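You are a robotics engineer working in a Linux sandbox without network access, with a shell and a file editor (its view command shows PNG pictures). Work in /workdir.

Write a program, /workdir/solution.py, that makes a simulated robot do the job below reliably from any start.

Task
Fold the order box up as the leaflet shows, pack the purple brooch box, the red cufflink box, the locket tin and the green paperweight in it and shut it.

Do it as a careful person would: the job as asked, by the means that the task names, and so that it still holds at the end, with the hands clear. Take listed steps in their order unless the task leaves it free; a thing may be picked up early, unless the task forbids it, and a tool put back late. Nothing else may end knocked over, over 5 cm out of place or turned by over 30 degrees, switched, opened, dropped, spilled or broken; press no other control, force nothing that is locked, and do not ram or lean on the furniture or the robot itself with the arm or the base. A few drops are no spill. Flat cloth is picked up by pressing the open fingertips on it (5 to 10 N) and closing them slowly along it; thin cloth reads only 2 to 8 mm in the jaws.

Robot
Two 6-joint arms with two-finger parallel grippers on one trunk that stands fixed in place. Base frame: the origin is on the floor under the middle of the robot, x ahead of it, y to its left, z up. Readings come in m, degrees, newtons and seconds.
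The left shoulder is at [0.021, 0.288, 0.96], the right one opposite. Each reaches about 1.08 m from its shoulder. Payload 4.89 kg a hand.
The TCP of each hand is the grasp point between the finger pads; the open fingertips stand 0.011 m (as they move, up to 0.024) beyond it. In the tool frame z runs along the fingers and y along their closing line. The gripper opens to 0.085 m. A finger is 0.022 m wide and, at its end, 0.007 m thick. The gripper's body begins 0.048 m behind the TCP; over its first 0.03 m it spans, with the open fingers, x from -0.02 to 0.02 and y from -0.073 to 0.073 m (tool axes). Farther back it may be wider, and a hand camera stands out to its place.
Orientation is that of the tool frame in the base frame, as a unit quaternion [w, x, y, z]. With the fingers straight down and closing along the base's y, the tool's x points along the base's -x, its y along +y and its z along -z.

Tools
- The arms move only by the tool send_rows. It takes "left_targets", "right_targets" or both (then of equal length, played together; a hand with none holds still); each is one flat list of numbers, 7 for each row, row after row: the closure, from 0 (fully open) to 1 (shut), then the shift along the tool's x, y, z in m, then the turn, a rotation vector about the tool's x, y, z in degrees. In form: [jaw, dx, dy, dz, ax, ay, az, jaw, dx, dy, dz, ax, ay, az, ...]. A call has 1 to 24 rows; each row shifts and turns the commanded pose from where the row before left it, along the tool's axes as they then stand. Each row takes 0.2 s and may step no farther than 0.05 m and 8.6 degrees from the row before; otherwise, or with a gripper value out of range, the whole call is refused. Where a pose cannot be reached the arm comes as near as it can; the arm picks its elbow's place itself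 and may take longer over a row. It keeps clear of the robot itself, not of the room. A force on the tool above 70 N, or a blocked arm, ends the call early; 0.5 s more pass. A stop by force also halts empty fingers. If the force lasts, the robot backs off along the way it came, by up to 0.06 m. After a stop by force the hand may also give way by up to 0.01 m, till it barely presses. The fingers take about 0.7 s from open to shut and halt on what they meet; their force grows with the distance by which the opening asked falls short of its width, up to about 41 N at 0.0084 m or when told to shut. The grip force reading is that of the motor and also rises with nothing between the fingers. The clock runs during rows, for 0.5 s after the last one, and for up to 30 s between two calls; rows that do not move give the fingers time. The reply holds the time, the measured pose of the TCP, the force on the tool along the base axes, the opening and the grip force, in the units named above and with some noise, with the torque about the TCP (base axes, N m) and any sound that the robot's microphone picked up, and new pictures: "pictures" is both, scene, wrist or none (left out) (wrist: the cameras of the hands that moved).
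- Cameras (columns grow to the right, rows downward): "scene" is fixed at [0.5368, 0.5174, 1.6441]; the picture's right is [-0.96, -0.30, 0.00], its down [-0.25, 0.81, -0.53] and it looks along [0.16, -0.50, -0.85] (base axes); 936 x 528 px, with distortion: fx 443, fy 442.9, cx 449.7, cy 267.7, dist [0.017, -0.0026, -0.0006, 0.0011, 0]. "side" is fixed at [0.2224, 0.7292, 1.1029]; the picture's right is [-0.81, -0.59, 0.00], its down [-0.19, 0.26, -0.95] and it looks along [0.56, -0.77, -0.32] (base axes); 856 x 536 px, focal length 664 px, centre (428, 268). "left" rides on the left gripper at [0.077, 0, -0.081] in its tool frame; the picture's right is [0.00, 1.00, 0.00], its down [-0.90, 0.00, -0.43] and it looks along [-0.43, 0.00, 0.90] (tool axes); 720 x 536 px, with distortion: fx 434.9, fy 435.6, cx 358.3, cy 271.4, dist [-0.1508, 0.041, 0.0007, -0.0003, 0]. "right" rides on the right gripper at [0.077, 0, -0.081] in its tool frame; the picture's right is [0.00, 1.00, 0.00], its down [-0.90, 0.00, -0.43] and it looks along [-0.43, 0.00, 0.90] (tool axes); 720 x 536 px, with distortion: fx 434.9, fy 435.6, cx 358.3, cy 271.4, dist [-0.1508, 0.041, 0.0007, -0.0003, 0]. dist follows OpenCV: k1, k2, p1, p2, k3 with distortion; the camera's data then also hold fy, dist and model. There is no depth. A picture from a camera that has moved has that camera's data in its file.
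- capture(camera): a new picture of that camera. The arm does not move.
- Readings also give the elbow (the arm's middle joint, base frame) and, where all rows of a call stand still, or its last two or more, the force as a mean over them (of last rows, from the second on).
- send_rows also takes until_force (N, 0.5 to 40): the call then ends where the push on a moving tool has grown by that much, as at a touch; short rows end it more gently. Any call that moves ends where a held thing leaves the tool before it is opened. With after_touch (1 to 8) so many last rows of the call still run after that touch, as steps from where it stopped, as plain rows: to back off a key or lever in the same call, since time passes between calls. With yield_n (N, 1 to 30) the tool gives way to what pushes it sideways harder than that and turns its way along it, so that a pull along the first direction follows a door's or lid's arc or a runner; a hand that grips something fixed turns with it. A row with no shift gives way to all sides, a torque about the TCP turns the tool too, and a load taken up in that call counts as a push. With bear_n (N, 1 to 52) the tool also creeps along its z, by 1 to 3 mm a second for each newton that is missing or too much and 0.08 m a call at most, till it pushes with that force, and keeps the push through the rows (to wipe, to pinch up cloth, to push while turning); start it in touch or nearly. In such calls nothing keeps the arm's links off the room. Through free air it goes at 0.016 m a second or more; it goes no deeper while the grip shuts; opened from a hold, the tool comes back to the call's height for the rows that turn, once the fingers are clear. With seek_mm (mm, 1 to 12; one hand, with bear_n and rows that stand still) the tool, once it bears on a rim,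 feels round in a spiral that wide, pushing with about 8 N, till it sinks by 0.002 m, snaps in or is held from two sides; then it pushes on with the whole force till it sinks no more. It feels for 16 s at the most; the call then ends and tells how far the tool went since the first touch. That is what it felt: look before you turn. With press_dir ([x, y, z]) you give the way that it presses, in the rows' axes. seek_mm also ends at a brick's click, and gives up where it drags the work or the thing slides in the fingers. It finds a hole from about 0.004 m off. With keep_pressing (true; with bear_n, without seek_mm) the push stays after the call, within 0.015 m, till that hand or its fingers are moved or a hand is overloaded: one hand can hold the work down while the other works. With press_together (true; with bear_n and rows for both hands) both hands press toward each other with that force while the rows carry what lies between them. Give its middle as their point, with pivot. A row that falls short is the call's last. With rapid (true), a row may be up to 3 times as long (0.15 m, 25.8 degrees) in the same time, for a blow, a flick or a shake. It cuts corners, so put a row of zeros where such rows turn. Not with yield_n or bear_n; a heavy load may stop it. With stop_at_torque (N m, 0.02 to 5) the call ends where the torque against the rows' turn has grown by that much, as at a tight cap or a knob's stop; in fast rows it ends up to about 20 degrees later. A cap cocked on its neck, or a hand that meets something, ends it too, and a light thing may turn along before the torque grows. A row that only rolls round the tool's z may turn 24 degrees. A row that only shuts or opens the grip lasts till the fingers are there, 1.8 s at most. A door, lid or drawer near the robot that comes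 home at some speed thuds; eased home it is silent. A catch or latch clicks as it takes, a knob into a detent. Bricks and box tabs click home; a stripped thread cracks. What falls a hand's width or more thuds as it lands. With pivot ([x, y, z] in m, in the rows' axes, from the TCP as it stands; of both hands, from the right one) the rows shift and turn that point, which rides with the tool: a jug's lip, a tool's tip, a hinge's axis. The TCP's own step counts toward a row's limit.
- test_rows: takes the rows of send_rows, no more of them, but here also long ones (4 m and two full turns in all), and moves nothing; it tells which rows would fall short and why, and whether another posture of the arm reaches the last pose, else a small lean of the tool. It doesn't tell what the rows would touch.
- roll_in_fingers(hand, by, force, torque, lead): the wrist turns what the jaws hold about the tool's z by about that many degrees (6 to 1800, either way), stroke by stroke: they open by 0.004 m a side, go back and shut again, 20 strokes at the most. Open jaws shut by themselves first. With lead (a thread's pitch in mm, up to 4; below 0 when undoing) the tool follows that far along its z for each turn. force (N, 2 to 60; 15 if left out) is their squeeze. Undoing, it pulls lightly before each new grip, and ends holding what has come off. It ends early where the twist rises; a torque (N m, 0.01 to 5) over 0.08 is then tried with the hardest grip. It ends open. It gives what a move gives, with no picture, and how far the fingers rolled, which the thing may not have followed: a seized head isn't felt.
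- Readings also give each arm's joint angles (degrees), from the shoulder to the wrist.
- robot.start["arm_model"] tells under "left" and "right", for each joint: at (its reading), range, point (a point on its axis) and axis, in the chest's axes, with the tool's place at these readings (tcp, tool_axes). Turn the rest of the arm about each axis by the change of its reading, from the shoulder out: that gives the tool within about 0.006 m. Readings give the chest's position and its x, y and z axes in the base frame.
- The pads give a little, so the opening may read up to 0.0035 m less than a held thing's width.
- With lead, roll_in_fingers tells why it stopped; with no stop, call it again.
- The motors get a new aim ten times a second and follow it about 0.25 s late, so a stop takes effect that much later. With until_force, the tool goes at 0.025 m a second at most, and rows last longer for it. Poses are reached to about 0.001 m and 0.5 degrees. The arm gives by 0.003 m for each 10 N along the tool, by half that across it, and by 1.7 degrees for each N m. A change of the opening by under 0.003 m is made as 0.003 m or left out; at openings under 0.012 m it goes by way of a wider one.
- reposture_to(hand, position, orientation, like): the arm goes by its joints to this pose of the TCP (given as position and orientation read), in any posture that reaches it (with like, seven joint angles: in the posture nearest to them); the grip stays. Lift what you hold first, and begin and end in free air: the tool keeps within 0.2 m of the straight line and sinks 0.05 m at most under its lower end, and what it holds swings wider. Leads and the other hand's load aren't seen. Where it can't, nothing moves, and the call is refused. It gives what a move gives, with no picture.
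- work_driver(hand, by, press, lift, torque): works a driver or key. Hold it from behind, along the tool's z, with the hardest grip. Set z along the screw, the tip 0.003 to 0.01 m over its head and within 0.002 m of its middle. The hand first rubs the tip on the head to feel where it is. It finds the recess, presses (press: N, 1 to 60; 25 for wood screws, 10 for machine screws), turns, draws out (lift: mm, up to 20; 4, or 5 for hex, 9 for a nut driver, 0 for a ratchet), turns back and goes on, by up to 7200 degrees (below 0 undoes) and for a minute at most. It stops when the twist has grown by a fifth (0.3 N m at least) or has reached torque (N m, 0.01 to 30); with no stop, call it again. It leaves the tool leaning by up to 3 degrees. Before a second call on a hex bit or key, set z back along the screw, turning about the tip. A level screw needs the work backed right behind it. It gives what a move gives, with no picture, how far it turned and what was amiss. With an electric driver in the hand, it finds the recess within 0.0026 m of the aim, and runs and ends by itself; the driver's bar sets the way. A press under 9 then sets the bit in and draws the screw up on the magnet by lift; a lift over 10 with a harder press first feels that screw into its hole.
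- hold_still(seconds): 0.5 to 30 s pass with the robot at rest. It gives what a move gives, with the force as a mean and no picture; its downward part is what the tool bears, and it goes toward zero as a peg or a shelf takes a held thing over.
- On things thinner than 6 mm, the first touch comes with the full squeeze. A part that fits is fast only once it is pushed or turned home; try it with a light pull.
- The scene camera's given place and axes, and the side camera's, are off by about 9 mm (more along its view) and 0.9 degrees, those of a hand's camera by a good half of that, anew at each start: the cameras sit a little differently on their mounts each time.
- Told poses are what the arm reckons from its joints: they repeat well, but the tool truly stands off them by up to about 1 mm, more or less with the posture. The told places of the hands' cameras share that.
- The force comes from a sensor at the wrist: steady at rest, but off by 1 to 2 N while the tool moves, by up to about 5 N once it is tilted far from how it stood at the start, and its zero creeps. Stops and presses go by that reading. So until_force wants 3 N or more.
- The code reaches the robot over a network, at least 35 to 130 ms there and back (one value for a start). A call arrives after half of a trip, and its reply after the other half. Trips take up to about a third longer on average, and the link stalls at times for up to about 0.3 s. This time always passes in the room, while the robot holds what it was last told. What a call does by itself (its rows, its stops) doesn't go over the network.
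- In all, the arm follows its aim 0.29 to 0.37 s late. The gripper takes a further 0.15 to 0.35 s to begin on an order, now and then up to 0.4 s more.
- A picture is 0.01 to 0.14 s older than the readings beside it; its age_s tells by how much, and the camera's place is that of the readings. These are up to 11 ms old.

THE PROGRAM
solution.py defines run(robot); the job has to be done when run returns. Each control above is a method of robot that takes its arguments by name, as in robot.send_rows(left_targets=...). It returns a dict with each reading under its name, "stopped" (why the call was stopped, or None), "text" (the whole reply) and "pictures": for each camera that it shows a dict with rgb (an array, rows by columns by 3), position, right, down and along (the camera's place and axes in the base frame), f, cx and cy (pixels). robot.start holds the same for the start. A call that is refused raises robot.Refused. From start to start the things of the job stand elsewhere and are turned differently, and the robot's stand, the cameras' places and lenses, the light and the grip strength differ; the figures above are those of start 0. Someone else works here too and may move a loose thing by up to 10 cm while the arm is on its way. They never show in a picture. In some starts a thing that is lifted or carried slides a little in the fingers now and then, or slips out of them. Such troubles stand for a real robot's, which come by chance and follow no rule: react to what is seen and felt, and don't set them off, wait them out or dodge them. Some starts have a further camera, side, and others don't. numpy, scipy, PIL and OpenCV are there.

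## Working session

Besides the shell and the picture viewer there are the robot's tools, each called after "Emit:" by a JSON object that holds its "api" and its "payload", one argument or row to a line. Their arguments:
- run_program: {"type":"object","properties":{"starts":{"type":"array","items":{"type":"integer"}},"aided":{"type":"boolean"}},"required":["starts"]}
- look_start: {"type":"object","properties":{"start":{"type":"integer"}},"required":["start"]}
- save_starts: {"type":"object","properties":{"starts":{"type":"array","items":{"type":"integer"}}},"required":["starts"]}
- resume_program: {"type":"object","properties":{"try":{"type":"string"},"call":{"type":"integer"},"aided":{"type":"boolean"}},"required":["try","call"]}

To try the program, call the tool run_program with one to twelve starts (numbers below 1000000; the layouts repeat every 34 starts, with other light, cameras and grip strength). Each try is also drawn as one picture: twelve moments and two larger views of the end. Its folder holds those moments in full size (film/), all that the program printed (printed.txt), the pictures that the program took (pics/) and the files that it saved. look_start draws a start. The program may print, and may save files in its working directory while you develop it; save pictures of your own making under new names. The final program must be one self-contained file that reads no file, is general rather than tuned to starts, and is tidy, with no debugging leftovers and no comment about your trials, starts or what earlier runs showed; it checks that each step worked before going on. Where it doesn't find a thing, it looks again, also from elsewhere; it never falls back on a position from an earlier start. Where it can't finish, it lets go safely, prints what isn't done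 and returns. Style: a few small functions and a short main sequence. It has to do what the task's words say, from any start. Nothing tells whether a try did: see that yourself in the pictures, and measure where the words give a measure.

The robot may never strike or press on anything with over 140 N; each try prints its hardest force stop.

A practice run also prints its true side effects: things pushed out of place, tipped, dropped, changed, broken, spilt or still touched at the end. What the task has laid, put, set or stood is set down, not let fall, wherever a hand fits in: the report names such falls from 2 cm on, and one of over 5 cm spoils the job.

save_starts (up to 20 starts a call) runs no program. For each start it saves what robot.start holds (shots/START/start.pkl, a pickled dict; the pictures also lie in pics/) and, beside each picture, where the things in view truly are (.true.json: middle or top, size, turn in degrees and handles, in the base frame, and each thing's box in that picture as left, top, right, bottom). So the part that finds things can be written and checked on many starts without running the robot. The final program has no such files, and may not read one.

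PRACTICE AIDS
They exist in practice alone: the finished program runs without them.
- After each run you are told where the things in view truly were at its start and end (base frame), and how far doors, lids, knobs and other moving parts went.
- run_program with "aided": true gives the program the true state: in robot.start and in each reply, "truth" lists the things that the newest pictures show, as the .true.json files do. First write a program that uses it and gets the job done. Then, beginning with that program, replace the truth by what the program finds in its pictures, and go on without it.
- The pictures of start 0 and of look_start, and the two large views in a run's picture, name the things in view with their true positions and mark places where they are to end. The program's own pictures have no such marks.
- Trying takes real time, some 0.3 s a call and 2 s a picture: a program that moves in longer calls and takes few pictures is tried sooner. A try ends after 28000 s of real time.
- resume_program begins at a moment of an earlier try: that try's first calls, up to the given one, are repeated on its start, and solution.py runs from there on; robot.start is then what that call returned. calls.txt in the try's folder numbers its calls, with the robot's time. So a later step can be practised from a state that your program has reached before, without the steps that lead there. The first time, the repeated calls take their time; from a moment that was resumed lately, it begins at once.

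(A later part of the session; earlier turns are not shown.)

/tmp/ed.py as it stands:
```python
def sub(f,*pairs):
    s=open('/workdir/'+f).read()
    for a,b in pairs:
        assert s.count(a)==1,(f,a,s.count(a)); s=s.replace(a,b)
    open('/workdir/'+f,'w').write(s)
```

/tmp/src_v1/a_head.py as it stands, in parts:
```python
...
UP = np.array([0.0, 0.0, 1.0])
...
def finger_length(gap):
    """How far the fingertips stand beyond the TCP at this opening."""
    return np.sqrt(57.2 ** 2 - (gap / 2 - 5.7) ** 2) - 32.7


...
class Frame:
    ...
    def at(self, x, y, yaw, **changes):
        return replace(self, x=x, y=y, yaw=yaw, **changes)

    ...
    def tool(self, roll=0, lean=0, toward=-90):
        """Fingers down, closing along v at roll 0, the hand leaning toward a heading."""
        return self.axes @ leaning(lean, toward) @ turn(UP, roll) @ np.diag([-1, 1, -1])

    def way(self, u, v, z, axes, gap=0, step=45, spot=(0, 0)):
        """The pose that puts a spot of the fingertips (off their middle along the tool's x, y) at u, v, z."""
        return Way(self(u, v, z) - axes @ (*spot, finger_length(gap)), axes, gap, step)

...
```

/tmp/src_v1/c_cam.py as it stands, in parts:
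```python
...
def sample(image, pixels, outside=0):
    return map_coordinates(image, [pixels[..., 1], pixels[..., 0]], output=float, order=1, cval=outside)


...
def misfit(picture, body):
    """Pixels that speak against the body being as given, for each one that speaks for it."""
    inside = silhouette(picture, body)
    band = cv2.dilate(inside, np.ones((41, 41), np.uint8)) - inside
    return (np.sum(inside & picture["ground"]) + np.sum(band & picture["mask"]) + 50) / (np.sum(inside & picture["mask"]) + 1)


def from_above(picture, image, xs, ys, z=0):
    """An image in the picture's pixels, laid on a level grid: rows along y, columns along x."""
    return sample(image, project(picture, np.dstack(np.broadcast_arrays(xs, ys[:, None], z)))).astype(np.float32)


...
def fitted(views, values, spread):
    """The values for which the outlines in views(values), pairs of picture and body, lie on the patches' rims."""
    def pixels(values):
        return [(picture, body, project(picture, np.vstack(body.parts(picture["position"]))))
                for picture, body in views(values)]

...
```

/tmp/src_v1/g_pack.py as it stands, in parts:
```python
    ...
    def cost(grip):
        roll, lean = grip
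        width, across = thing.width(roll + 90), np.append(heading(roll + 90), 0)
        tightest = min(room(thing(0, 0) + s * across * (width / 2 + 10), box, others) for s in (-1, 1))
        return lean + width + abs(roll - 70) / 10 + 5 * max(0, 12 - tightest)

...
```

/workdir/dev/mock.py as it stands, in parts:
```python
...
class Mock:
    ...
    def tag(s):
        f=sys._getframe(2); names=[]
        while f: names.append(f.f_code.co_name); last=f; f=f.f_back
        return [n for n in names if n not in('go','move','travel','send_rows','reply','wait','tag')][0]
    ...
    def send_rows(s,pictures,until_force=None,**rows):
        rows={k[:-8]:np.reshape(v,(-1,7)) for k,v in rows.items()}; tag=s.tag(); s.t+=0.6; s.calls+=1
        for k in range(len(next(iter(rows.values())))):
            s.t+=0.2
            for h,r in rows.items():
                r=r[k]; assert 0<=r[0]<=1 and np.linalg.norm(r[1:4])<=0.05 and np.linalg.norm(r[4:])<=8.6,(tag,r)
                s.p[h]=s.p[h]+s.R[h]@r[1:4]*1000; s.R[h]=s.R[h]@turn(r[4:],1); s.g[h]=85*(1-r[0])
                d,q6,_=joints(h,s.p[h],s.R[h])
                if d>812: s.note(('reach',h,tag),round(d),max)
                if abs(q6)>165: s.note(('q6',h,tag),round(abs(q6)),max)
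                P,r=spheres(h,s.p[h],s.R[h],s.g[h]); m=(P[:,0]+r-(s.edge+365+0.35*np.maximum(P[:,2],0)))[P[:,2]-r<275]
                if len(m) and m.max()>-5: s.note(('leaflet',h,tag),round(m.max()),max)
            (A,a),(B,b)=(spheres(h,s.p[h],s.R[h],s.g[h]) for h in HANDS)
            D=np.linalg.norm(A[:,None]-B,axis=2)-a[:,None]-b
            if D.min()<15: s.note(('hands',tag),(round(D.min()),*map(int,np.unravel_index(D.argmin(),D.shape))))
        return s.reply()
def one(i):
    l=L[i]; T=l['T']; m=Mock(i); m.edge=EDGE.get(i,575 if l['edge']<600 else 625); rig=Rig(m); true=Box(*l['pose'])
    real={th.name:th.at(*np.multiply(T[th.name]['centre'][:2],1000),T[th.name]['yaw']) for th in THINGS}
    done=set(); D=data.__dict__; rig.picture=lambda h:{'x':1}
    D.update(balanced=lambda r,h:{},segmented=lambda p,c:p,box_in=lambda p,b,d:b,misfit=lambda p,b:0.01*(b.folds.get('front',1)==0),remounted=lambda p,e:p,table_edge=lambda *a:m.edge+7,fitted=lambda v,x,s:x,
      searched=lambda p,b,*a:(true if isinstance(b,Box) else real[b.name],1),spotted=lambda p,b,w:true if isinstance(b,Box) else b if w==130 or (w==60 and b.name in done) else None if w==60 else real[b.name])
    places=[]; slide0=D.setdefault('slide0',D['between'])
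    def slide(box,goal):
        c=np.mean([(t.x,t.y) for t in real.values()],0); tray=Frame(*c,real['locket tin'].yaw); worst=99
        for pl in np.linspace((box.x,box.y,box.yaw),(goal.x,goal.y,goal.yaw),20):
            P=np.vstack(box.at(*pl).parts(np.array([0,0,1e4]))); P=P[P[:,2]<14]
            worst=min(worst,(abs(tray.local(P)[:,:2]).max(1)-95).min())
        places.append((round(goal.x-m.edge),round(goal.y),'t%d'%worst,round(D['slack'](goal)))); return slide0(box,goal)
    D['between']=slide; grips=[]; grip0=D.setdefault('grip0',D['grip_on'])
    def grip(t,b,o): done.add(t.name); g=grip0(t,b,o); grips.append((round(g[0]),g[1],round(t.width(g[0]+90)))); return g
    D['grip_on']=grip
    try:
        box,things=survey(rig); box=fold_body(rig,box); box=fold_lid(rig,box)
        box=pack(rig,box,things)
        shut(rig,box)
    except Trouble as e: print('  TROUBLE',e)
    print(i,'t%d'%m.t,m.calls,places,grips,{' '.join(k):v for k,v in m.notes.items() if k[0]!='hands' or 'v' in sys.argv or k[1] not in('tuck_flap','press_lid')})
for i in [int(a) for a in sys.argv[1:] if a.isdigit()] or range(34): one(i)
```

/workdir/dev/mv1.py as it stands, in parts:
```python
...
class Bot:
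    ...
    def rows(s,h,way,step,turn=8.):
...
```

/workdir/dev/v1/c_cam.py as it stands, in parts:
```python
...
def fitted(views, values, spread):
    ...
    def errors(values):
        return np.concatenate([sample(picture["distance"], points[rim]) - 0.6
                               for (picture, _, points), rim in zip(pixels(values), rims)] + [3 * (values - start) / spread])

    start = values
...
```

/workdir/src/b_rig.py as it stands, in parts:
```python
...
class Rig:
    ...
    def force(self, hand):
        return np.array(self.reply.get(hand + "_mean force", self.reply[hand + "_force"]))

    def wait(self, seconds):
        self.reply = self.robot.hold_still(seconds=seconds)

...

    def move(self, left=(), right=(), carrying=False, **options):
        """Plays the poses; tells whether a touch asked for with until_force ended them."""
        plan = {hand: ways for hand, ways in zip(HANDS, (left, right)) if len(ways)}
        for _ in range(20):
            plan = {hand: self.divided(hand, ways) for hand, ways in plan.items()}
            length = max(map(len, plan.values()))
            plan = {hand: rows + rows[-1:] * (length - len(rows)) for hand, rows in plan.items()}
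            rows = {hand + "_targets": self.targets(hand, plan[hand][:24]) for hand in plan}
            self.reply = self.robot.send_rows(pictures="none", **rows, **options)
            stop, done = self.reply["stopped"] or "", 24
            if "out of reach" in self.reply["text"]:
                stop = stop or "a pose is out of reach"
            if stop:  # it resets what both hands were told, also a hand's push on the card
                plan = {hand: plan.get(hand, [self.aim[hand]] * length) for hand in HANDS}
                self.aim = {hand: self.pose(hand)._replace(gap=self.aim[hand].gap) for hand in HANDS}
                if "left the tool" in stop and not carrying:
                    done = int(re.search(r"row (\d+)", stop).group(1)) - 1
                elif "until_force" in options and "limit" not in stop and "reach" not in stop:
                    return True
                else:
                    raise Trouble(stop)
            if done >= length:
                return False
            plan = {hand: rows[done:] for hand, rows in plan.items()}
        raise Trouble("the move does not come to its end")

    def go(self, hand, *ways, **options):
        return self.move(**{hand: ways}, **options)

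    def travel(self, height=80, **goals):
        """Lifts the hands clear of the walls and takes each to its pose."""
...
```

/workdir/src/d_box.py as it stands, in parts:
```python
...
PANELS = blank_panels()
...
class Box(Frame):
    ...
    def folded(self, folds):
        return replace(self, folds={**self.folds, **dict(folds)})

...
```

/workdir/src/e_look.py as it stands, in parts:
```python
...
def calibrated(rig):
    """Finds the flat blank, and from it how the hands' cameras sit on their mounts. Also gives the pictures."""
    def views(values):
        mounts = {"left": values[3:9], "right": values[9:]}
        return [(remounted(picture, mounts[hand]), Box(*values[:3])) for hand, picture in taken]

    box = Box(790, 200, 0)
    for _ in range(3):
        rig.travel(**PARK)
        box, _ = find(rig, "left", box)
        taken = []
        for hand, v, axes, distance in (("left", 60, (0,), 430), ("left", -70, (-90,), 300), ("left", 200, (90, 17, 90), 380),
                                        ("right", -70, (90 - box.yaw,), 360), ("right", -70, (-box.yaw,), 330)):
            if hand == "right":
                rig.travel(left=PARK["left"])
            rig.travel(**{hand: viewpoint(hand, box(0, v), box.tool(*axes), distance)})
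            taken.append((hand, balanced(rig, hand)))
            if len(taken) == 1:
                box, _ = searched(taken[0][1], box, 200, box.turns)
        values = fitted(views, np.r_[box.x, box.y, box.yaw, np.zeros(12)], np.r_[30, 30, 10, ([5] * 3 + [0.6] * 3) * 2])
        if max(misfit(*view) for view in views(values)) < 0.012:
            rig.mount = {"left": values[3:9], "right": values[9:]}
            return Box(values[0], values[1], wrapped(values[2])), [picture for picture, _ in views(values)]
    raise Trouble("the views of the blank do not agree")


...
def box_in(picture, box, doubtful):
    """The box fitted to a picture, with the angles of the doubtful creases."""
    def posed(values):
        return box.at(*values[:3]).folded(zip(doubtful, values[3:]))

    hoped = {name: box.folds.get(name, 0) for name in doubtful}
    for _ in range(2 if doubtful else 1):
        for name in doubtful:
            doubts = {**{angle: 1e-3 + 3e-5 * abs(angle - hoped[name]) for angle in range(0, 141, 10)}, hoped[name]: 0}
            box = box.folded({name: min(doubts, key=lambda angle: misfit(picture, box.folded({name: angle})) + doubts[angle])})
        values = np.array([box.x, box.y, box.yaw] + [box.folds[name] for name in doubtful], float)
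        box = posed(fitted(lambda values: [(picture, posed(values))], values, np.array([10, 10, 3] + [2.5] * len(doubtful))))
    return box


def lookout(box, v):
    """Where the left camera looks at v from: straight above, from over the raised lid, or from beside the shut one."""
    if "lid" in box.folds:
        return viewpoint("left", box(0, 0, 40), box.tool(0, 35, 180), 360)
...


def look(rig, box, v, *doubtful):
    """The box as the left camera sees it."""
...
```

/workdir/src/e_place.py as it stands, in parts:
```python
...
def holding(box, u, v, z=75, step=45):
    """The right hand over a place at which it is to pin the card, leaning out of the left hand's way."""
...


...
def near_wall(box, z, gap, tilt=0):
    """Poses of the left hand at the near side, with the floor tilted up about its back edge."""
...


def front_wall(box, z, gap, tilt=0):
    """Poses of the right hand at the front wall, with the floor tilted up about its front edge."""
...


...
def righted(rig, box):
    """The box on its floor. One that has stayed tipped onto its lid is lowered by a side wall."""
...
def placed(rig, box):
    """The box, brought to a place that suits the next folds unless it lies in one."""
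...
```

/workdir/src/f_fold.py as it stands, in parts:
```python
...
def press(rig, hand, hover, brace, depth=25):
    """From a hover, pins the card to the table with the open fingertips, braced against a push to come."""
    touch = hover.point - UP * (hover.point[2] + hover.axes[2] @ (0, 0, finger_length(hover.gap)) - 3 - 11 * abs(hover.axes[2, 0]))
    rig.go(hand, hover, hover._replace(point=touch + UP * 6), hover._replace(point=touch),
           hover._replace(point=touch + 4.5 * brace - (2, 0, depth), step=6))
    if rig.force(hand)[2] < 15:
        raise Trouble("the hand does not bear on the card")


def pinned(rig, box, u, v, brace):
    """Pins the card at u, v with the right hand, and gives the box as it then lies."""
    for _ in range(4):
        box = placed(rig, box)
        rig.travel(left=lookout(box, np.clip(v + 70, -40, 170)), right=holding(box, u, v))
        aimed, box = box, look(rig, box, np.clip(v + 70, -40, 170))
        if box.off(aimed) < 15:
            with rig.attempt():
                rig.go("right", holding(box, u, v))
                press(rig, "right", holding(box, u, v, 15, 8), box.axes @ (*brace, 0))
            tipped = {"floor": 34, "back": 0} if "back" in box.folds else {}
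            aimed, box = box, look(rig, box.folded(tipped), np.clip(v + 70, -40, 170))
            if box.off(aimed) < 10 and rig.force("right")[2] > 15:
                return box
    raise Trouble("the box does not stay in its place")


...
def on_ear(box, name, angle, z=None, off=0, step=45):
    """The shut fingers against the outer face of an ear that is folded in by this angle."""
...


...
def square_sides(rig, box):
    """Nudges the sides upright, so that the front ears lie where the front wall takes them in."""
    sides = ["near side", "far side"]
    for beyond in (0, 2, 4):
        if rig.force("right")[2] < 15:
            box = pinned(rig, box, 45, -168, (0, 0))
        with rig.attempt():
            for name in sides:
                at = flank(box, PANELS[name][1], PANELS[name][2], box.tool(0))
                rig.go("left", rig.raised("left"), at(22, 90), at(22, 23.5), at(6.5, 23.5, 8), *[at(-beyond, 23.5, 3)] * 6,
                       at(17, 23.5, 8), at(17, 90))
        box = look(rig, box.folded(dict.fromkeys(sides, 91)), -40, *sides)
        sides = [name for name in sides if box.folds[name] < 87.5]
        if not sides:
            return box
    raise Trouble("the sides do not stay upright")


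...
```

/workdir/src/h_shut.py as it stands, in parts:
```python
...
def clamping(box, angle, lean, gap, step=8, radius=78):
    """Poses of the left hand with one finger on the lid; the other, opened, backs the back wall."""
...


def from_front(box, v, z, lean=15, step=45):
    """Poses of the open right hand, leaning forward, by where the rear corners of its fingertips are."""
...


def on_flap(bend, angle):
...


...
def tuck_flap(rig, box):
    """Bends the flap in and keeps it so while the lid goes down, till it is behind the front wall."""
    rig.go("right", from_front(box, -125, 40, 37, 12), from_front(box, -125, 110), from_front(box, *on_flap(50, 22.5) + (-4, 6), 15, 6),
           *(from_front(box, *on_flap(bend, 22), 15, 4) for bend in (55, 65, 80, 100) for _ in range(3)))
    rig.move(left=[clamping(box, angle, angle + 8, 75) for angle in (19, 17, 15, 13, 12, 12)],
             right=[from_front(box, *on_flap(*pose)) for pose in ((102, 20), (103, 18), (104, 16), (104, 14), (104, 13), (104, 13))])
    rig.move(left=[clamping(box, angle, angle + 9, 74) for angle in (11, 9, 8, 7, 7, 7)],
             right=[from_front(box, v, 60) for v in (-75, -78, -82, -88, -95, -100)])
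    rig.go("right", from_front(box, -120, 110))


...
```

```bash
cd /workdir; sed -n '/#247 close_look/,/#259 close_look/p' runs/050_start176/log.txt | cut -c1-220; echo;  sed -n '/#240 close_look/,/#250 close_look/p' runs/050_start186/log.txt | cut -c1-220; echo; sed -n '/#255 close_look/,/#275 unp/p' runs/050_start192/log.txt | cut -c1-220
```

```text
  THING #247 close_look green 819.2 -125.7 -1.1 | true [ 818. -126.   22.] -122.0 0
 623.1 #248 pick r tip [  81.6 -170.    53.3] err [ 0.7  0.1 -0.5] a0.4 F [-0.7  0.1  0. ] g64.5  
 625.9 #249 pick r tip [  80.9 -169.7   11. ] err [ 0.   0.4 15.2] a0.4 F [-0.4 -0.2  0.4] g64.5 stopped in row 11 (right hand): the force on the tool changed by as much as was asked; the commanded pose now  
 629.1 #250 pick r tip [  80.7 -169.7   16.8] err [-0.2  0.4  0.1] a0.2 F [-0.3  0.9 -0.9] g36.3  
 631.6 #251 pick r tip [  81.  -169.7   79.8] err [ 0.1  0.4 -0. ] a0.2 F [-0.5 -0.  -1.5] g64.5  
 633.6 #252 unpacked r tip [-23.   12.2 168.8] err [-0.2 -0.4  0.1] a0.4 F [-0.2 -0.  -1.4] g85.0  
  THING #253 unpacked purple 710.2 81.9 -1.2 | true [711.  81.  13.] -91.0 0
  THING #253 unpacked red 706.4 17.4 88.3 | true [707.  19.  13.] -91.0 0
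  THING #253 unpacked silver 776.1 16.5 1.0 | true [776.  17.  12.] -105.0 0
  THING #253 unpacked green None | true [ 790. -203.   22.] -122.0 0
 636.4 #254 close_look r tip [  66.2 -149.9  145.9] err [-0.7 -0.1  0.3] a0.4 F [-1.8  0.1 -0.3] g85.0  
  THING #255 close_look green None | true [ 790. -203.   22.] -122.0 0
 639.2 #256 find r tip [ -15.2 -246.2  388. ] err [-0.3 -0.1  0.1] a0.3 F [-0.4  0.1 -1.1] g85.0  
  THING #257 find green 791.3 -205.4 -2.3 | true [ 790. -203.   22.] -122.0 0
 642.3 #258 close_look r tip [  40.6 -230.5  146.1] err [ 0.1 -0.5  0.5] a0.3 F [-0.6  0.3 -0.4] g85.0  
  THING #259 close_look green 790.4 -201.5 -2.1 | true [ 790. -203.   22.] -122.0 0

  THING #240 close_look green 673.2 -30.9 0.3 | true [672. -32.  22.] -89.0 0
 615.6 #241 pick r tip [ -17.7 -158.8   53.3] err [ 0.3  0.3 -0.4] a0.0 F [-0.6 -0.   1. ] g64.0  
 618.4 #242 pick r tip [ -17.5 -158.8   12.2] err [ 0.5  0.3 16.5] a0.0 F [0.1 0.  1.3] g64.0 stopped in row 11 (right hand): the force on the tool changed by as much as was asked; the commanded pose now  
 621.5 #243 pick r tip [ -17.6 -158.9   16.5] err [ 0.3  0.2 -0.1] a0.1 F [-0.2 -0.1 -0.1] g36.0  
 624.0 #244 pick r tip [ -18.  -159.    79.8] err [-0.1  0.1  0.1] a0.1 F [-0.1  0.2  0. ] g64.0  
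 625.9 #245 unpacked r tip [-23.   12.9 168. ] err [-0.4 -0.1 -0.7] a0.2 F [-0.3 -0.5 -0.3] g85.0  
  THING #246 unpacked purple 659.4 163.7 0.4 | true [660. 163.  13.] -90.0 0
  THING #246 unpacked red 657.8 99.3 90.3 | true [658. 100.  13.] -90.0 0
  THING #246 unpacked silver 728.0 100.1 -0.0 | true [727. 100.  12.] -74.0 0
  THING #246 unpacked green None | true [ 685. -127.   22.] -87.0 0
 628.5 #247 close_look r tip [ -32.  -138.   145.9] err [-0.4  0.5  0.3] a0.4 F [-0.3 -0.3  0.3] g85.0  
  THING #248 close_look green 686.5 -128.1 -0.6 | true [ 685. -127.   22.] -87.0 0
 630.3 #249 close_look r tip [ -18.6 -235.4  145.6] err [-0.5  0.3  0. ] a0.4 F [-0.3  0.3  0.1] g85.0  
  THING #250 close_look green 686.3 -125.6 0.3 | true [ 685. -127.   22.] -87.0 0

  THING #255 close_look green 764.9 -65.4 -2.0 | true [763. -65.  22.] -6.0 0
 670.8 #256 pick r tip [  77.6 -257.3   53.8] err [-1.   0.  -1.2] a0.2 F [ 0.2 -0.2 -0.1] g64.4  
 673.6 #257 pick r tip [  78.4 -256.7   12.2] err [-0.3  0.7 15.2] a0.1 F [ 0.3 -0.1  1.3] g64.4 stopped in row 11 (right hand): the force on the tool changed by as much as was asked; the commanded pose now  
 676.7 #258 pick r tip [  78.8 -257.3   19.2] err [-0.  -0.3  0.1] a0.2 F [ 0.1  0.1 -0.1] g45.2  
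 679.9 #260 pick r tip [  78.6 -257.2   69.4] err [-0.2 -0.4 -0.5] a0.2 F [-0.1  0.4 -0.8] g35.9  
 683.1 #261 unpacked r tip [-21.3  12.5 168.6] err [ 0.9 -1.2  0.1] a0.3 F [-0.3  0.4 -0.4] g84.6  
  THING #262 unpacked purple 642.0 222.8 3.0 | true [643. 223.  13.] 2.0 0
  THING #262 unpacked red 647.1 158.0 92.4 | true [646. 160.  13.] 92.0 0
  THING #262 unpacked silver 713.3 161.6 3.0 | true [711. 162.  12.] 15.0 0
  THING #262 unpacked green None | true [762. -65.  22.] -7.0 0
 687.1 #263 close_look r tip [  65.1 -235.9  145.5] err [-0.7  0.1  0.1] a0.3 F [-0.2  0.2 -0.6] g84.6  
  THING #264 close_look green 763.6 -65.1 -0.7 | true [762. -65.  22.] -7.0 0
 688.7 #265 pick r tip [  77.1 -256.6   54.9] err [-0.4  0.6  0. ] a0.2 F [0.  0.1 0. ] g64.0  
 691.6 #266 pick r tip [  77.9 -256.7   12.2] err [ 0.4  0.4 15.3] a0.2 F [0.3 0.4 1.2] g64.0 stopped in row 11 (right hand): the force on the tool changed by as much as was asked; the commanded pose now  
 694.8 #267 pick r tip [  76.5 -256.8   19.6] err [-1.  -0.2  0.5] a0.5 F [-0.   0.2 -0.1] g45.2  
 696.1 #268 pick r tip [  76.2 -256.8   70.7] err [-1.3 -0.2 -0.4] a0.4 F [ 0.   0.3 -1.7] g45.2  
 698.8 #269 put r tip [30.7 34.9 72. ] err [-2.3 -0.2  1. ] a0.3 F [ 0.6 -0.3 -1.2] g45.2  
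  BOX #270 put 677.8 188.5 2.0 mv 0.8 mis 0.005 bac=34.4 | err [-0.  -0.1] 0.5 bac=34.1 fbe=89.6 ffe=89.6 fs=91.4 fla=51.8 fro=89.5 inn=96.7 nbe=92.2 ns=90.3 rim=82.3
 700.3 #271 put r tip [31.2 35.4 71.5] err [-1.8  0.3  0.5] a0.2 F [ 0.3 -0.2 -1.4] g45.2  
 703.6 #272 put r tip [31.3 35.6 10.6] err [-1.7  0.5  0.6] a0.2 F [0.4 0.6 0.2] g45.2  
 706.3 #273 put r tip [31.8 35.4 78.6] err [-1.2  0.5  0.3] a0.2 F [ 0.1  0.2 -0.7] g53.0  
 708.1 #274 unpacked r tip [-23.5  13.6 169.1] err [-1.4 -0.2  0.4] a0.2 F [-0.3  0.2 -0.4] g85.0  
  THING #275 unpacked purple 640.6 222.7 2.7 | true [642. 223.  13.] 1.0 0
```

```bash
cd /workdir; cp -r src /tmp/src_v2; cat src/[a-z]_*.py > /tmp/f.py; awk 'length>120 {print FILENAME":"FNR": "length": "$0}' src/*.py; python3 - <<'P'
import ast,collections,re
s=open('/tmp/f.py').read(); t=ast.parse(s)
words=collections.Counter(re.findall(r'[A-Za-z_]\w*',s))
defs=[n.name for n in ast.walk(t) if isinstance(n,(ast.FunctionDef,ast.ClassDef))]+[x.id for n in t.body if isinstance(n,ast.Assign) for x in ast.walk(n) if isinstance(x,ast.Name) and isinstance(x.ctx,ast.Store)]+[a.asname or a.name for n in t.body if isinstance(n,(ast.Import,ast.ImportFrom)) for a in n.names]
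print('once:',[d for d in defs if words[d]<2])
for f in ast.walk(t):
    if isinstance(f,ast.FunctionDef):
        used={x.id for x in ast.walk(f) if isinstance(x,ast.Name) and isinstance(x.ctx,ast.Load)}
        un=[a.arg for a in f.args.args if a.arg not in used and a.arg!='self']+[x.id for x in ast.walk(f) if isinstance(x,ast.Name) and isinstance(x.ctx,ast.Store) and x.id not in used and x.id!='_']
        if un: print(f.name,un)
print(words['carrying'],len(s.split('\n')))
P
```

```text
src/a_head.py:58: 124:     finger = np.array([(x, way.gap / 2 + y, z) for x in (-15, 15) for y, z in ((-5, -50), (-5, tip), (14, tip), (40, -25))])
src/b_rig.py:100: 134:                 if np.linalg.norm(way.point - self.aim[hand].point) > 12 or not np.allclose(way.axes, self.aim[hand].axes, atol=0.05)}
src/c_cam.py:81: 126:     return (np.sum(inside & picture["ground"]) + np.sum(band & picture["mask"]) + 50) / (np.sum(inside & picture["mask"]) + 1)
src/c_cam.py:93: 125:     evidence = from_above(picture, picture["mask"] - picture["ground"].astype(float), body.x + grid, body.y + grid, body.top)
src/c_cam.py:115: 125:                                for (picture, _, points), rim in zip(pixels(values), rims)] + [3 * (values - start) / spread])
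src/c_cam.py:120: 122:                 & (sample(grown(picture["ground"], 3 + scale), points) > 0.5) for picture, body, points in pixels(values)]
src/c_cam.py:121: 125:         values = least_squares(errors, values, bounds=(start - 4 * spread, start + 4 * spread), loss="cauchy", f_scale=scale,
src/d_box.py:30: 124:         "wing": [(90, 142), (98.5, 144.5), (107.5, 150.8), (115, 159), (124, 173), (131, 187.5), (131, 276.3), (90, 292.3)],
src/e_look.py:13: 130:     return seen.at(*fitted(lambda values: [(view, seen.at(*values))], np.array([seen.x, seen.y, seen.yaw]), np.array([5, 5, 10])))
src/e_look.py:50: 126:         for hand, v, axes, distance in (("left", 60, (0,), 430), ("left", -70, (-90,), 300), ("left", 200, (90, 17, 90), 380),
src/e_look.py:92: 127:             box = box.folded({name: min(doubts, key=lambda angle: misfit(picture, box.folded({name: angle})) + doubts[angle])})
src/e_look.py:94: 125:         box = posed(fitted(lambda values: [(picture, posed(values))], values, np.array([10, 10, 3] + [2.5] * len(doubtful))))
src/e_place.py:34: 127:         left = [box.way(164, 10, 90, box.tool(0)), on_ear(box, "far front ear", -45, 85), on_ear(box, "far front ear", 30, 20)]
src/e_place.py:82: 122:             rig.go("left", near_wall(box, 90, 40, tilt), near_wall(box, 22, 40, tilt), *[near_wall(box, 22, 0, tilt)] * 4)
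src/f_fold.py:5: 131:     touch = hover.point - UP * (hover.point[2] + hover.axes[2] @ (0, 0, finger_length(hover.gap)) - 3 - 11 * abs(hover.axes[2, 0]))
src/f_fold.py:74: 121:     rig.go("left", *(on_face(angle, 15) for angle in np.linspace(top, 90, 4)), at(clear, length + 15, 20), at(clear, 90))
src/f_fold.py:89: 124:     rig.go("left", *(on_ear(box, name, angle) for angle in (*np.linspace(start, top, int(top - start) // 8 + 1), top, top)))
src/f_fold.py:116: 130:         seen = look(rig, box.folded({name: rest, **ears}), np.clip(v + 70, -40, 170), *{PANELS[name][0], name} - {"floor", "lid"})
src/f_fold.py:120: 125:         box = box.at(seen.x, seen.y, seen.yaw) if bend is bend_up and seen.folds[name] < 55 else seen  # such looks like flat
src/f_fold.py:133: 123:                 rig.go("left", rig.raised("left"), at(22, 90), at(22, 23.5), at(6.5, 23.5, 8), *[at(-beyond, 23.5, 3)] * 6,
src/f_fold.py:148: 139:     up = [radius * heading(angle) - (3, 10) for angle, radius in ((6, 102), (15, 101), (25, 99.5), (35, 98), (50, 98), (65, 98), (80, 98))]
src/f_fold.py:153: 131:     return misfit(picture, box.folded({"front": 52, "rim": 52, "inner": 14})) < misfit(picture, box.folded({"front": 0, "rim": 0}))
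src/f_fold.py:170: 130:     rig.go("right", *[front_wall(box, 7, thickness + 15)] * 4, front_wall(box, 70, thickness + 15), *[front_wall(box, 70, 0)] * 4)
src/f_fold.py:215: 126:     up = ((205, 40, 48), (190, 50, 45), (180, 65, 45), (150, 75, 42), (110, 80, 38), (75, 85, 32), (65, 90, 30), (65, 94, 30))
src/h_shut.py:27: 129:     rig.move(left=[under_lid(box, 280, start, 42, 45)], right=[from_front(box, -100, 32, 37), from_front(box, -88.5, 32, 37, 4)])
src/h_shut.py:33: 127:     rig.go("left", *(clamping(box, angle, 28, 85) for angle in (35, 35, 35, 25, 25, 25, 21)), *[clamping(box, 21, 28, 76)] * 4)
src/h_shut.py:38: 136:     rig.go("right", from_front(box, -125, 40, 37, 12), from_front(box, -125, 110), from_front(box, *on_flap(50, 22.5) + (-4, 6), 15, 6),
src/h_shut.py:41: 133:              right=[from_front(box, *on_flap(*pose)) for pose in ((102, 20), (103, 18), (104, 16), (104, 14), (104, 13), (104, 13))])
once: ['run', '__call__', '__init__']
parts ['eye']
2 1156
```

```bash
cd /workdir; python3 - <<'P'
import sys; sys.path.insert(0,'/tmp')
from ed import sub
sub('dev/mock.py',("tag=s.tag(); s.t+=0.6; s.calls+=1","tag=s.tag(); s.t+=0.6; s.calls+=1; s.sum=getattr(s,'sum',0)+sum(np.abs(r).sum() for r in rows.values())"),("print(i,'t%d'%m.t,","print(i,'%.3f'%m.sum,'t%d'%m.t,"))
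P
python3 dev/mock.py 0 2 22 | cut -c1-40
python3 - <<'P'
import sys; sys.path.insert(0,'/tmp')
from ed import sub
sub('src/a_head.py',
('''    finger = np.array([(x, way.gap / 2 + y, z) for x in (-15, 15) for y, z in ((-5, -50), (-5, tip), (14, tip), (40, -25))])
''','''    profile = ((-5, -50), (-5, tip), (14, tip), (40, -25))
    finger = np.array([(x, way.gap / 2 + y, z) for x in (-15, 15) for y, z in profile])
'''))
sub('src/b_rig.py',
('''right=(), carrying=False, **options''','''right=(), **options'''),
('''                if "left the tool" in stop and not carrying:
''','''                if "left the tool" in stop:  # the callers tell a loss by the fingers' gap
'''),
('''> 12 or not np.allclose''','''> 12
                or not np.allclose'''))
sub('src/c_cam.py',
('''    return (np.sum(inside & picture["ground"]) + np.sum(band & picture["mask"]) + 50) / (np.sum(inside & picture["mask"]) + 1)
''','''    against = np.sum(inside & picture["ground"]) + np.sum(band & picture["mask"])
    return (against + 50) / (np.sum(inside & picture["mask"]) + 1)
'''),
('''    evidence = from_above(picture, picture["mask"] - picture["ground"].astype(float), body.x + grid, body.y + grid, body.top)
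''','''    signs = picture["mask"] - picture["ground"].astype(float)
    evidence = from_above(picture, signs, body.x + grid, body.y + grid, body.top)
'''),
('''        return np.concatenate([sample(picture["distance"], points[rim]) - 0.6
                               for (picture, _, points), rim in zip(pixels(values), rims)] + [3 * (values - start) / spread])
''','''        gaps = [sample(picture["distance"], points[rim]) - 0.6
                for (picture, _, points), rim in zip(pixels(values), rims)]
        return np.concatenate(gaps + [3 * (values - start) / spread])
'''),
('''> 0.5) for picture, body, points in pixels(values)]
        values = least_squares(errors, values, bounds=(start - 4 * spread, start + 4 * spread), loss="cauchy", f_scale=scale,
                               x_scale=spread,''','''> 0.5)
                for picture, body, points in pixels(values)]
        values = least_squares(errors, values, bounds=(start - 4 * spread, start + 4 * spread), loss="cauchy",
                               f_scale=scale, x_scale=spread,'''))
sub('src/d_box.py',
('''(124, 173), (131, 187.5), (131, 276.3)''','''(124, 173),
                 (131, 187.5), (131, 276.3)'''))
sub('src/e_look.py',
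('''    return seen.at(*fitted(lambda values: [(view, seen.at(*values))], np.array([seen.x, seen.y, seen.yaw]), np.array([5, 5, 10])))
''','''    start = np.array([seen.x, seen.y, seen.yaw])
    return seen.at(*fitted(lambda values: [(view, seen.at(*values))], start, np.array([5, 5, 10])))
'''),
('''        taken = []
        for hand, v, axes, distance in (("left", 60, (0,), 430), ("left", -70, (-90,), 300), ("left", 200, (90, 17, 90), 380),
                                        ("right", -70, (90 - box.yaw,), 360), ("right", -70, (-box.yaw,), 330)):
''','''        taken = []
        shots = (("left", 60, (0,), 430), ("left", -70, (-90,), 300), ("left", 200, (90, 17, 90), 380),
                 ("right", -70, (90 - box.yaw,), 360), ("right", -70, (-box.yaw,), 330))
        for hand, v, axes, distance in shots:
'''),
('''    hoped = {name: box.folds.get(name, 0) for name in doubtful}
    for _ in range(2 if doubtful else 1):
        for name in doubtful:
            doubts = {**{angle: 1e-3 + 3e-5 * abs(angle - hoped[name]) for angle in range(0, 141, 10)}, hoped[name]: 0}
            box = box.folded({name: min(doubts, key=lambda angle: misfit(picture, box.folded({name: angle})) + doubts[angle])})
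        values = np.array([box.x, box.y, box.yaw] + [box.folds[name] for name in doubtful], float)
        box = posed(fitted(lambda values: [(picture, posed(values))], values, np.array([10, 10, 3] + [2.5] * len(doubtful))))
''','''    def cost(angle):
        surprise = abs(angle - hoped[name])
        return misfit(picture, box.folded({name: angle})) + 1e-3 * (surprise > 0) + 3e-5 * surprise

    hoped = {name: box.folds.get(name, 0) for name in doubtful}
    spread = np.array([10, 10, 3] + [2.5] * len(doubtful))
    for _ in range(2 if doubtful else 1):
        for name in doubtful:
            box = box.folded({name: min([*range(0, 141, 10), hoped[name]], key=cost)})
        start = np.array([box.x, box.y, box.yaw] + [box.folds[name] for name in doubtful], float)
        box = posed(fitted(lambda values: [(picture, posed(values))], start, spread))
'''))
sub('src/e_place.py',
('''[box.way(164, 10, 90, box.tool(0)), on_ear(box, "far front ear", -45, 85), on_ear(box, "far front ear", 30, 20)]''',
 '''[box.way(164, 10, 90, box.tool(0)),
                on_ear(box, "far front ear", -45, 85), on_ear(box, "far front ear", 30, 20)]'''),
('''near_wall(box, 22, 40, tilt), *[near_wall(box, 22, 0, tilt)] * 4)''','''near_wall(box, 22, 40, tilt),
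                   *[near_wall(box, 22, 0, tilt)] * 4)'''))
sub('src/f_fold.py',
('''    touch = hover.point - UP * (hover.point[2] + hover.axes[2] @ (0, 0, finger_length(hover.gap)) - 3 - 11 * abs(hover.axes[2, 0]))
''','''    lowest = hover.point[2] + hover.axes[2, 2] * finger_length(hover.gap) - 11 * abs(hover.axes[2, 0])
    touch = hover.point - UP * (lowest - 3)
'''),
('''np.linspace(top, 90, 4)), at(clear''','''np.linspace(top, 90, 4)),
           at(clear'''),
('''    rig.go("left", *(on_ear(box, name, angle) for angle in (*np.linspace(start, top, int(top - start) // 8 + 1), top, top)))
''','''    sweep = np.linspace(start, top, int(top - start) // 8 + 1)
    rig.go("left", *(on_ear(box, name, angle) for angle in (*sweep, top, top)))
'''),
('''        seen = look(rig, box.folded({name: rest, **ears}), np.clip(v + 70, -40, 170), *{PANELS[name][0], name} - {"floor", "lid"})
''','''        doubtful = [name] if bend is bend_up else [PANELS[name][0], name]
        seen = look(rig, box.folded({name: rest, **ears}), beyond_pin(v), *doubtful)
'''),
('''        box = box.at(seen.x, seen.y, seen.yaw) if bend is bend_up and seen.folds[name] < 55 else seen  # such looks like flat
''','''        flat = bend is bend_up and seen.folds[name] < 55  # from above, a panel so low looks much like a flat one
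        box = box.at(seen.x, seen.y, seen.yaw) if flat else seen
'''),
('''def pinned(rig, box, u, v, brace):''','''def beyond_pin(v):
    """Where to look so that the hand that pins the card at v hides little of it."""
    return np.clip(v + 70, -40, 170)


def pinned(rig, box, u, v, brace):'''),
('''lookout(box, np.clip(v + 70, -40, 170))''','''lookout(box, beyond_pin(v))'''),
('''look(rig, box, np.clip(v + 70, -40, 170))''','''look(rig, box, beyond_pin(v))'''),
('''look(rig, box.folded(tipped), np.clip(v + 70, -40, 170))''','''look(rig, box.folded(tipped), beyond_pin(v))'''),
('''at(6.5, 23.5, 8), *[at(-beyond, 23.5, 3)] * 6,
                       at(17''','''at(6.5, 23.5, 8),
                       *[at(-beyond, 23.5, 3)] * 6, at(17'''),
('''- (3, 10) for angle, radius in''','''- (3, 10)
          for angle, radius in'''),
('''    return misfit(picture, box.folded({"front": 52, "rim": 52, "inner": 14})) < misfit(picture, box.folded({"front": 0, "rim": 0}))
''','''    standing, lying = box.folded({"front": 52, "rim": 52, "inner": 14}), box.folded({"front": 0, "rim": 0})
    return misfit(picture, standing) < misfit(picture, lying)
'''),
('''front_wall(box, 70, thickness + 15), *[front_wall''','''front_wall(box, 70, thickness + 15),
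           *[front_wall'''),
('''(150, 75, 42), (110, 80, 38), (75''','''(150, 75, 42),
          (110, 80, 38), (75'''))
sub('src/h_shut.py',
('''42, 45)], right=[from_front(box, -100''','''42, 45)],
             right=[from_front(box, -100'''),
('''25, 25, 25, 21)), *[clamping''','''25, 25, 25, 21)),
           *[clamping'''),
('''from_front(box, -125, 110), from_front(box, *on_flap(50''','''from_front(box, -125, 110),
           from_front(box, *on_flap(50'''),
('''    rig.move(left=[clamping(box, angle, angle + 8, 75) for angle in (19, 17, 15, 13, 12, 12)],
             right=[from_front(box, *on_flap(*pose)) for pose in ((102, 20), (103, 18), (104, 16), (104, 14), (104, 13), (104, 13))])
''','''    flap = ((102, 20), (103, 18), (104, 16), (104, 14), (104, 13), (104, 13))
    rig.move(left=[clamping(box, angle, angle + 8, 75) for angle in (19, 17, 15, 13, 12, 12)],
             right=[from_front(box, *on_flap(*pose)) for pose in flap])
'''))
P
python3 dev/mock.py 0 2 22 | cut -c1-40; awk 'length>120' src/*.py; sed -n '/^def pinned/,/^def flank/p;/^def raise_back/,$p' src/f_fold.py; sed -n '/^def lookout/,$p' src/e_look.py; sed -n '/^def righted/,$p' src/e_place.py
```

```text
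0 9019.507 t655 233 [(103, 75, 't13', 22
2 9247.827 t660 234 [(73, 95, 't15', 25)
22 9367.856 t667 236 [(73, 295, 't23', 2
0 9019.507 t655 233 [(103, 75, 't13', 22
2 9247.827 t660 234 [(73, 95, 't15', 25)
22 9367.856 t667 236 [(73, 295, 't23', 2
def pinned(rig, box, u, v, brace):
    """Pins the card at u, v with the right hand, and gives the box as it then lies."""
    for _ in range(4):
        box = placed(rig, box)
        rig.travel(left=lookout(box, beyond_pin(v)), right=holding(box, u, v))
        aimed, box = box, look(rig, box, beyond_pin(v))
        if box.off(aimed) < 15:
            with rig.attempt():
                rig.go("right", holding(box, u, v))
                press(rig, "right", holding(box, u, v, 15, 8), box.axes @ (*brace, 0))
            tipped = {"floor": 34, "back": 0} if "back" in box.folds else {}
            aimed, box = box, look(rig, box.folded(tipped), beyond_pin(v))
            if box.off(aimed) < 10 and rig.force("right")[2] > 15:
                return box
    raise Trouble("the box does not stay in its place")


def flank(box, crease, out, axes):
def raise_back(rig, box):
    """Creases the back wall upright. The right hand holds the box, and tilts it to let the left one under the lid."""
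    rig.travel(left=from_behind(box, 390, 230, 20, 45), right=front_wall(box, 80, 30))
    rig.go("right", front_wall(box, 22, 30), *[front_wall(box, 22, 0)] * 4)
    if rig.gap("right") < 5:
        raise Trouble("the hand does not hold the front wall")
    tilts = [front_wall(box, 22, 0, tilt) for tilt in range(0, 31, 2)]
    rig.move(left=[from_behind(box, 390, 110, 45, 45)], right=tilts)
    rig.go("left", under_lid(box, 215, 26, 48, 25))
    rig.go("right", *tilts[::-1])
    up = ((205, 40, 48), (190, 50, 45), (180, 65, 45), (150, 75, 42),
          (110, 80, 38), (75, 85, 32), (65, 90, 30), (65, 94, 30))
    rig.go("left", *(under_lid(box, *pose) for pose in up for _ in range(2)))
    rig.wait(8)
    rig.go("left", under_lid(box, 65, 70, 50), under_lid(box, 130, 50, 55), under_lid(box, 290, 30, 45, 25),
           from_behind(box, 370, 230, 20, 45))
    rig.go("right", *[front_wall(box, 22, 30)] * 4, front_wall(box, 80, 30), aside(box))


def fold_back(rig, box):
    for _ in range(3):
        box = placed(rig, box)
        with rig.attempt():
            raise_back(rig, box)
        box = look(rig, box.folded({"back": 41}), 60)
        if box.folds["back"] > 30:
            return box
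    raise Trouble("the back wall does not stay up")


def lookout(box, v):
    """Where the left camera looks at v from: straight above, from over the raised lid, or from beside the shut one."""
    if "lid" in box.folds:
        return viewpoint("left", box(0, 0, 40), box.tool(0, 35, 180), 360)
    return viewpoint("left", box(0, v), box.tool(90, 37 if "back" in box.folds and v < 100 else 17, 90), 380)


def look(rig, box, v, *doubtful):
    """The box as the left camera sees it."""
    doubtful = [name for name in ("floor", "back") if name in box.folds] + list(doubtful)
    for _ in range(3):
        rig.travel(left=lookout(box, v))
        picture = segmented(rig.picture("left"), box.colour)
        seen = box_in(picture, box, doubtful)
        if misfit(picture, seen) > 0.03:
            seen = box_in(picture, searched(picture, box, 150, range(-45, 46, 3))[0], doubtful)
        if misfit(picture, seen) > 0.03:
            seen = box_in(picture, box, list(box.folds))
        if misfit(picture, seen) <= 0.03:
            return seen
        rig.travel(160, right=PARK["right"])
        box, _ = find(rig, "left", box)
    raise Trouble("the box does not look as it should")


def righted(rig, box):
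    """The box on its floor. One that has stayed tipped onto its lid is lowered by a side wall."""
    rig.travel(right=holding(box, 0, 165))
    for _ in range(3):
        rig.travel(160, right=PARK["right"])
        box = look(rig, box, 20)
        tilt = box.folds.pop("floor")
        if tilt < 10:
            return box
        with rig.attempt():
            rig.go("left", near_wall(box, 90, 40, tilt), near_wall(box, 22, 40, tilt),
                   *[near_wall(box, 22, 0, tilt)] * 4)
            rig.go("left", *(near_wall(box, 22, 0, angle) for angle in np.linspace(tilt, 0, 12)),
                   *[near_wall(box, 22, 36)] * 4, near_wall(box, 75, 36))
        box = box.folded({"floor": 0, "back": 37})
    raise Trouble("the box does not come down on its floor")


def placed(rig, box):
    """The box, brought to a place that suits the next folds unless it lies in one."""
    yaw, move, spare = (0, slide, 8) if "near side" in box.folds else (box.yaw, drag, 22)
    for _ in range(6):
        if slack(box) >= 0:
            return box
        places = (box.at(box.table_edge + inset, y, yaw) for inset in range(106, 30, -10) for y in range(30, 400, 5))
        goal = max(places, key=lambda place: min(slack(place), spare))
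        if slack(box) > slack(goal) - 5:
            return box
        if "floor" in box.folds:
            box = righted(rig, box)
            continue
        with rig.attempt():
            box = move(rig, box, goal)
        box = look(rig, box, 40, *{"near side"} & set(box.folds))
    raise Trouble("the box does not follow the hand")
```

```bash
cd /workdir; python3 - <<'P'
import sys; sys.path.insert(0,'/tmp')
from ed import sub
sub('src/b_rig.py',
('''    def wait(self, seconds):''','''    def bears(self, hand):
        return self.force(hand)[2] > 15

    def wait(self, seconds):'''))
sub('src/e_place.py',
('''    rig.travel(right=holding(box, 0, 165))
''','''    if rig.bears("right"):
        rig.travel(right=holding(box, 0, 165))
'''))
sub('src/f_fold.py',
('''    if rig.force(hand)[2] < 15:
''','''    if not rig.bears(hand):
'''),
('''        box = placed(rig, box)
        rig.travel(left=lookout(box, beyond''','''        if "floor" in box.folds and not rig.bears("right"):
            box = righted(rig, box)
        box = placed(rig, box)
        rig.travel(left=lookout(box, beyond'''),
('''and rig.force("right")[2] > 15:''','''and rig.bears("right"):'''),
('''if rig.force("right")[2] < 15:''','''if not rig.bears("right"):'''),
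('''            tipped = {"floor": 34, "back": 0} if "back" in box.folds else {}
''','''            tipped = {"floor": 34, "back": 0} if "back" in box.folds else {}  # the lid goes down, the floor comes up
'''))
P
python3 dev/mock.py 0 2 22 | cut -c1-40; awk 'length>120' src/*.py; cat src/[a-z]_*.py > solution.py; python3 -m py_compile solution.py; cp solution.py /tmp/final_v2.py
```

```text
0 9019.507 t655 233 [(103, 75, 't13', 22
2 9247.827 t660 234 [(73, 95, 't15', 25)
22 9367.856 t667 236 [(73, 295, 't23', 2
```

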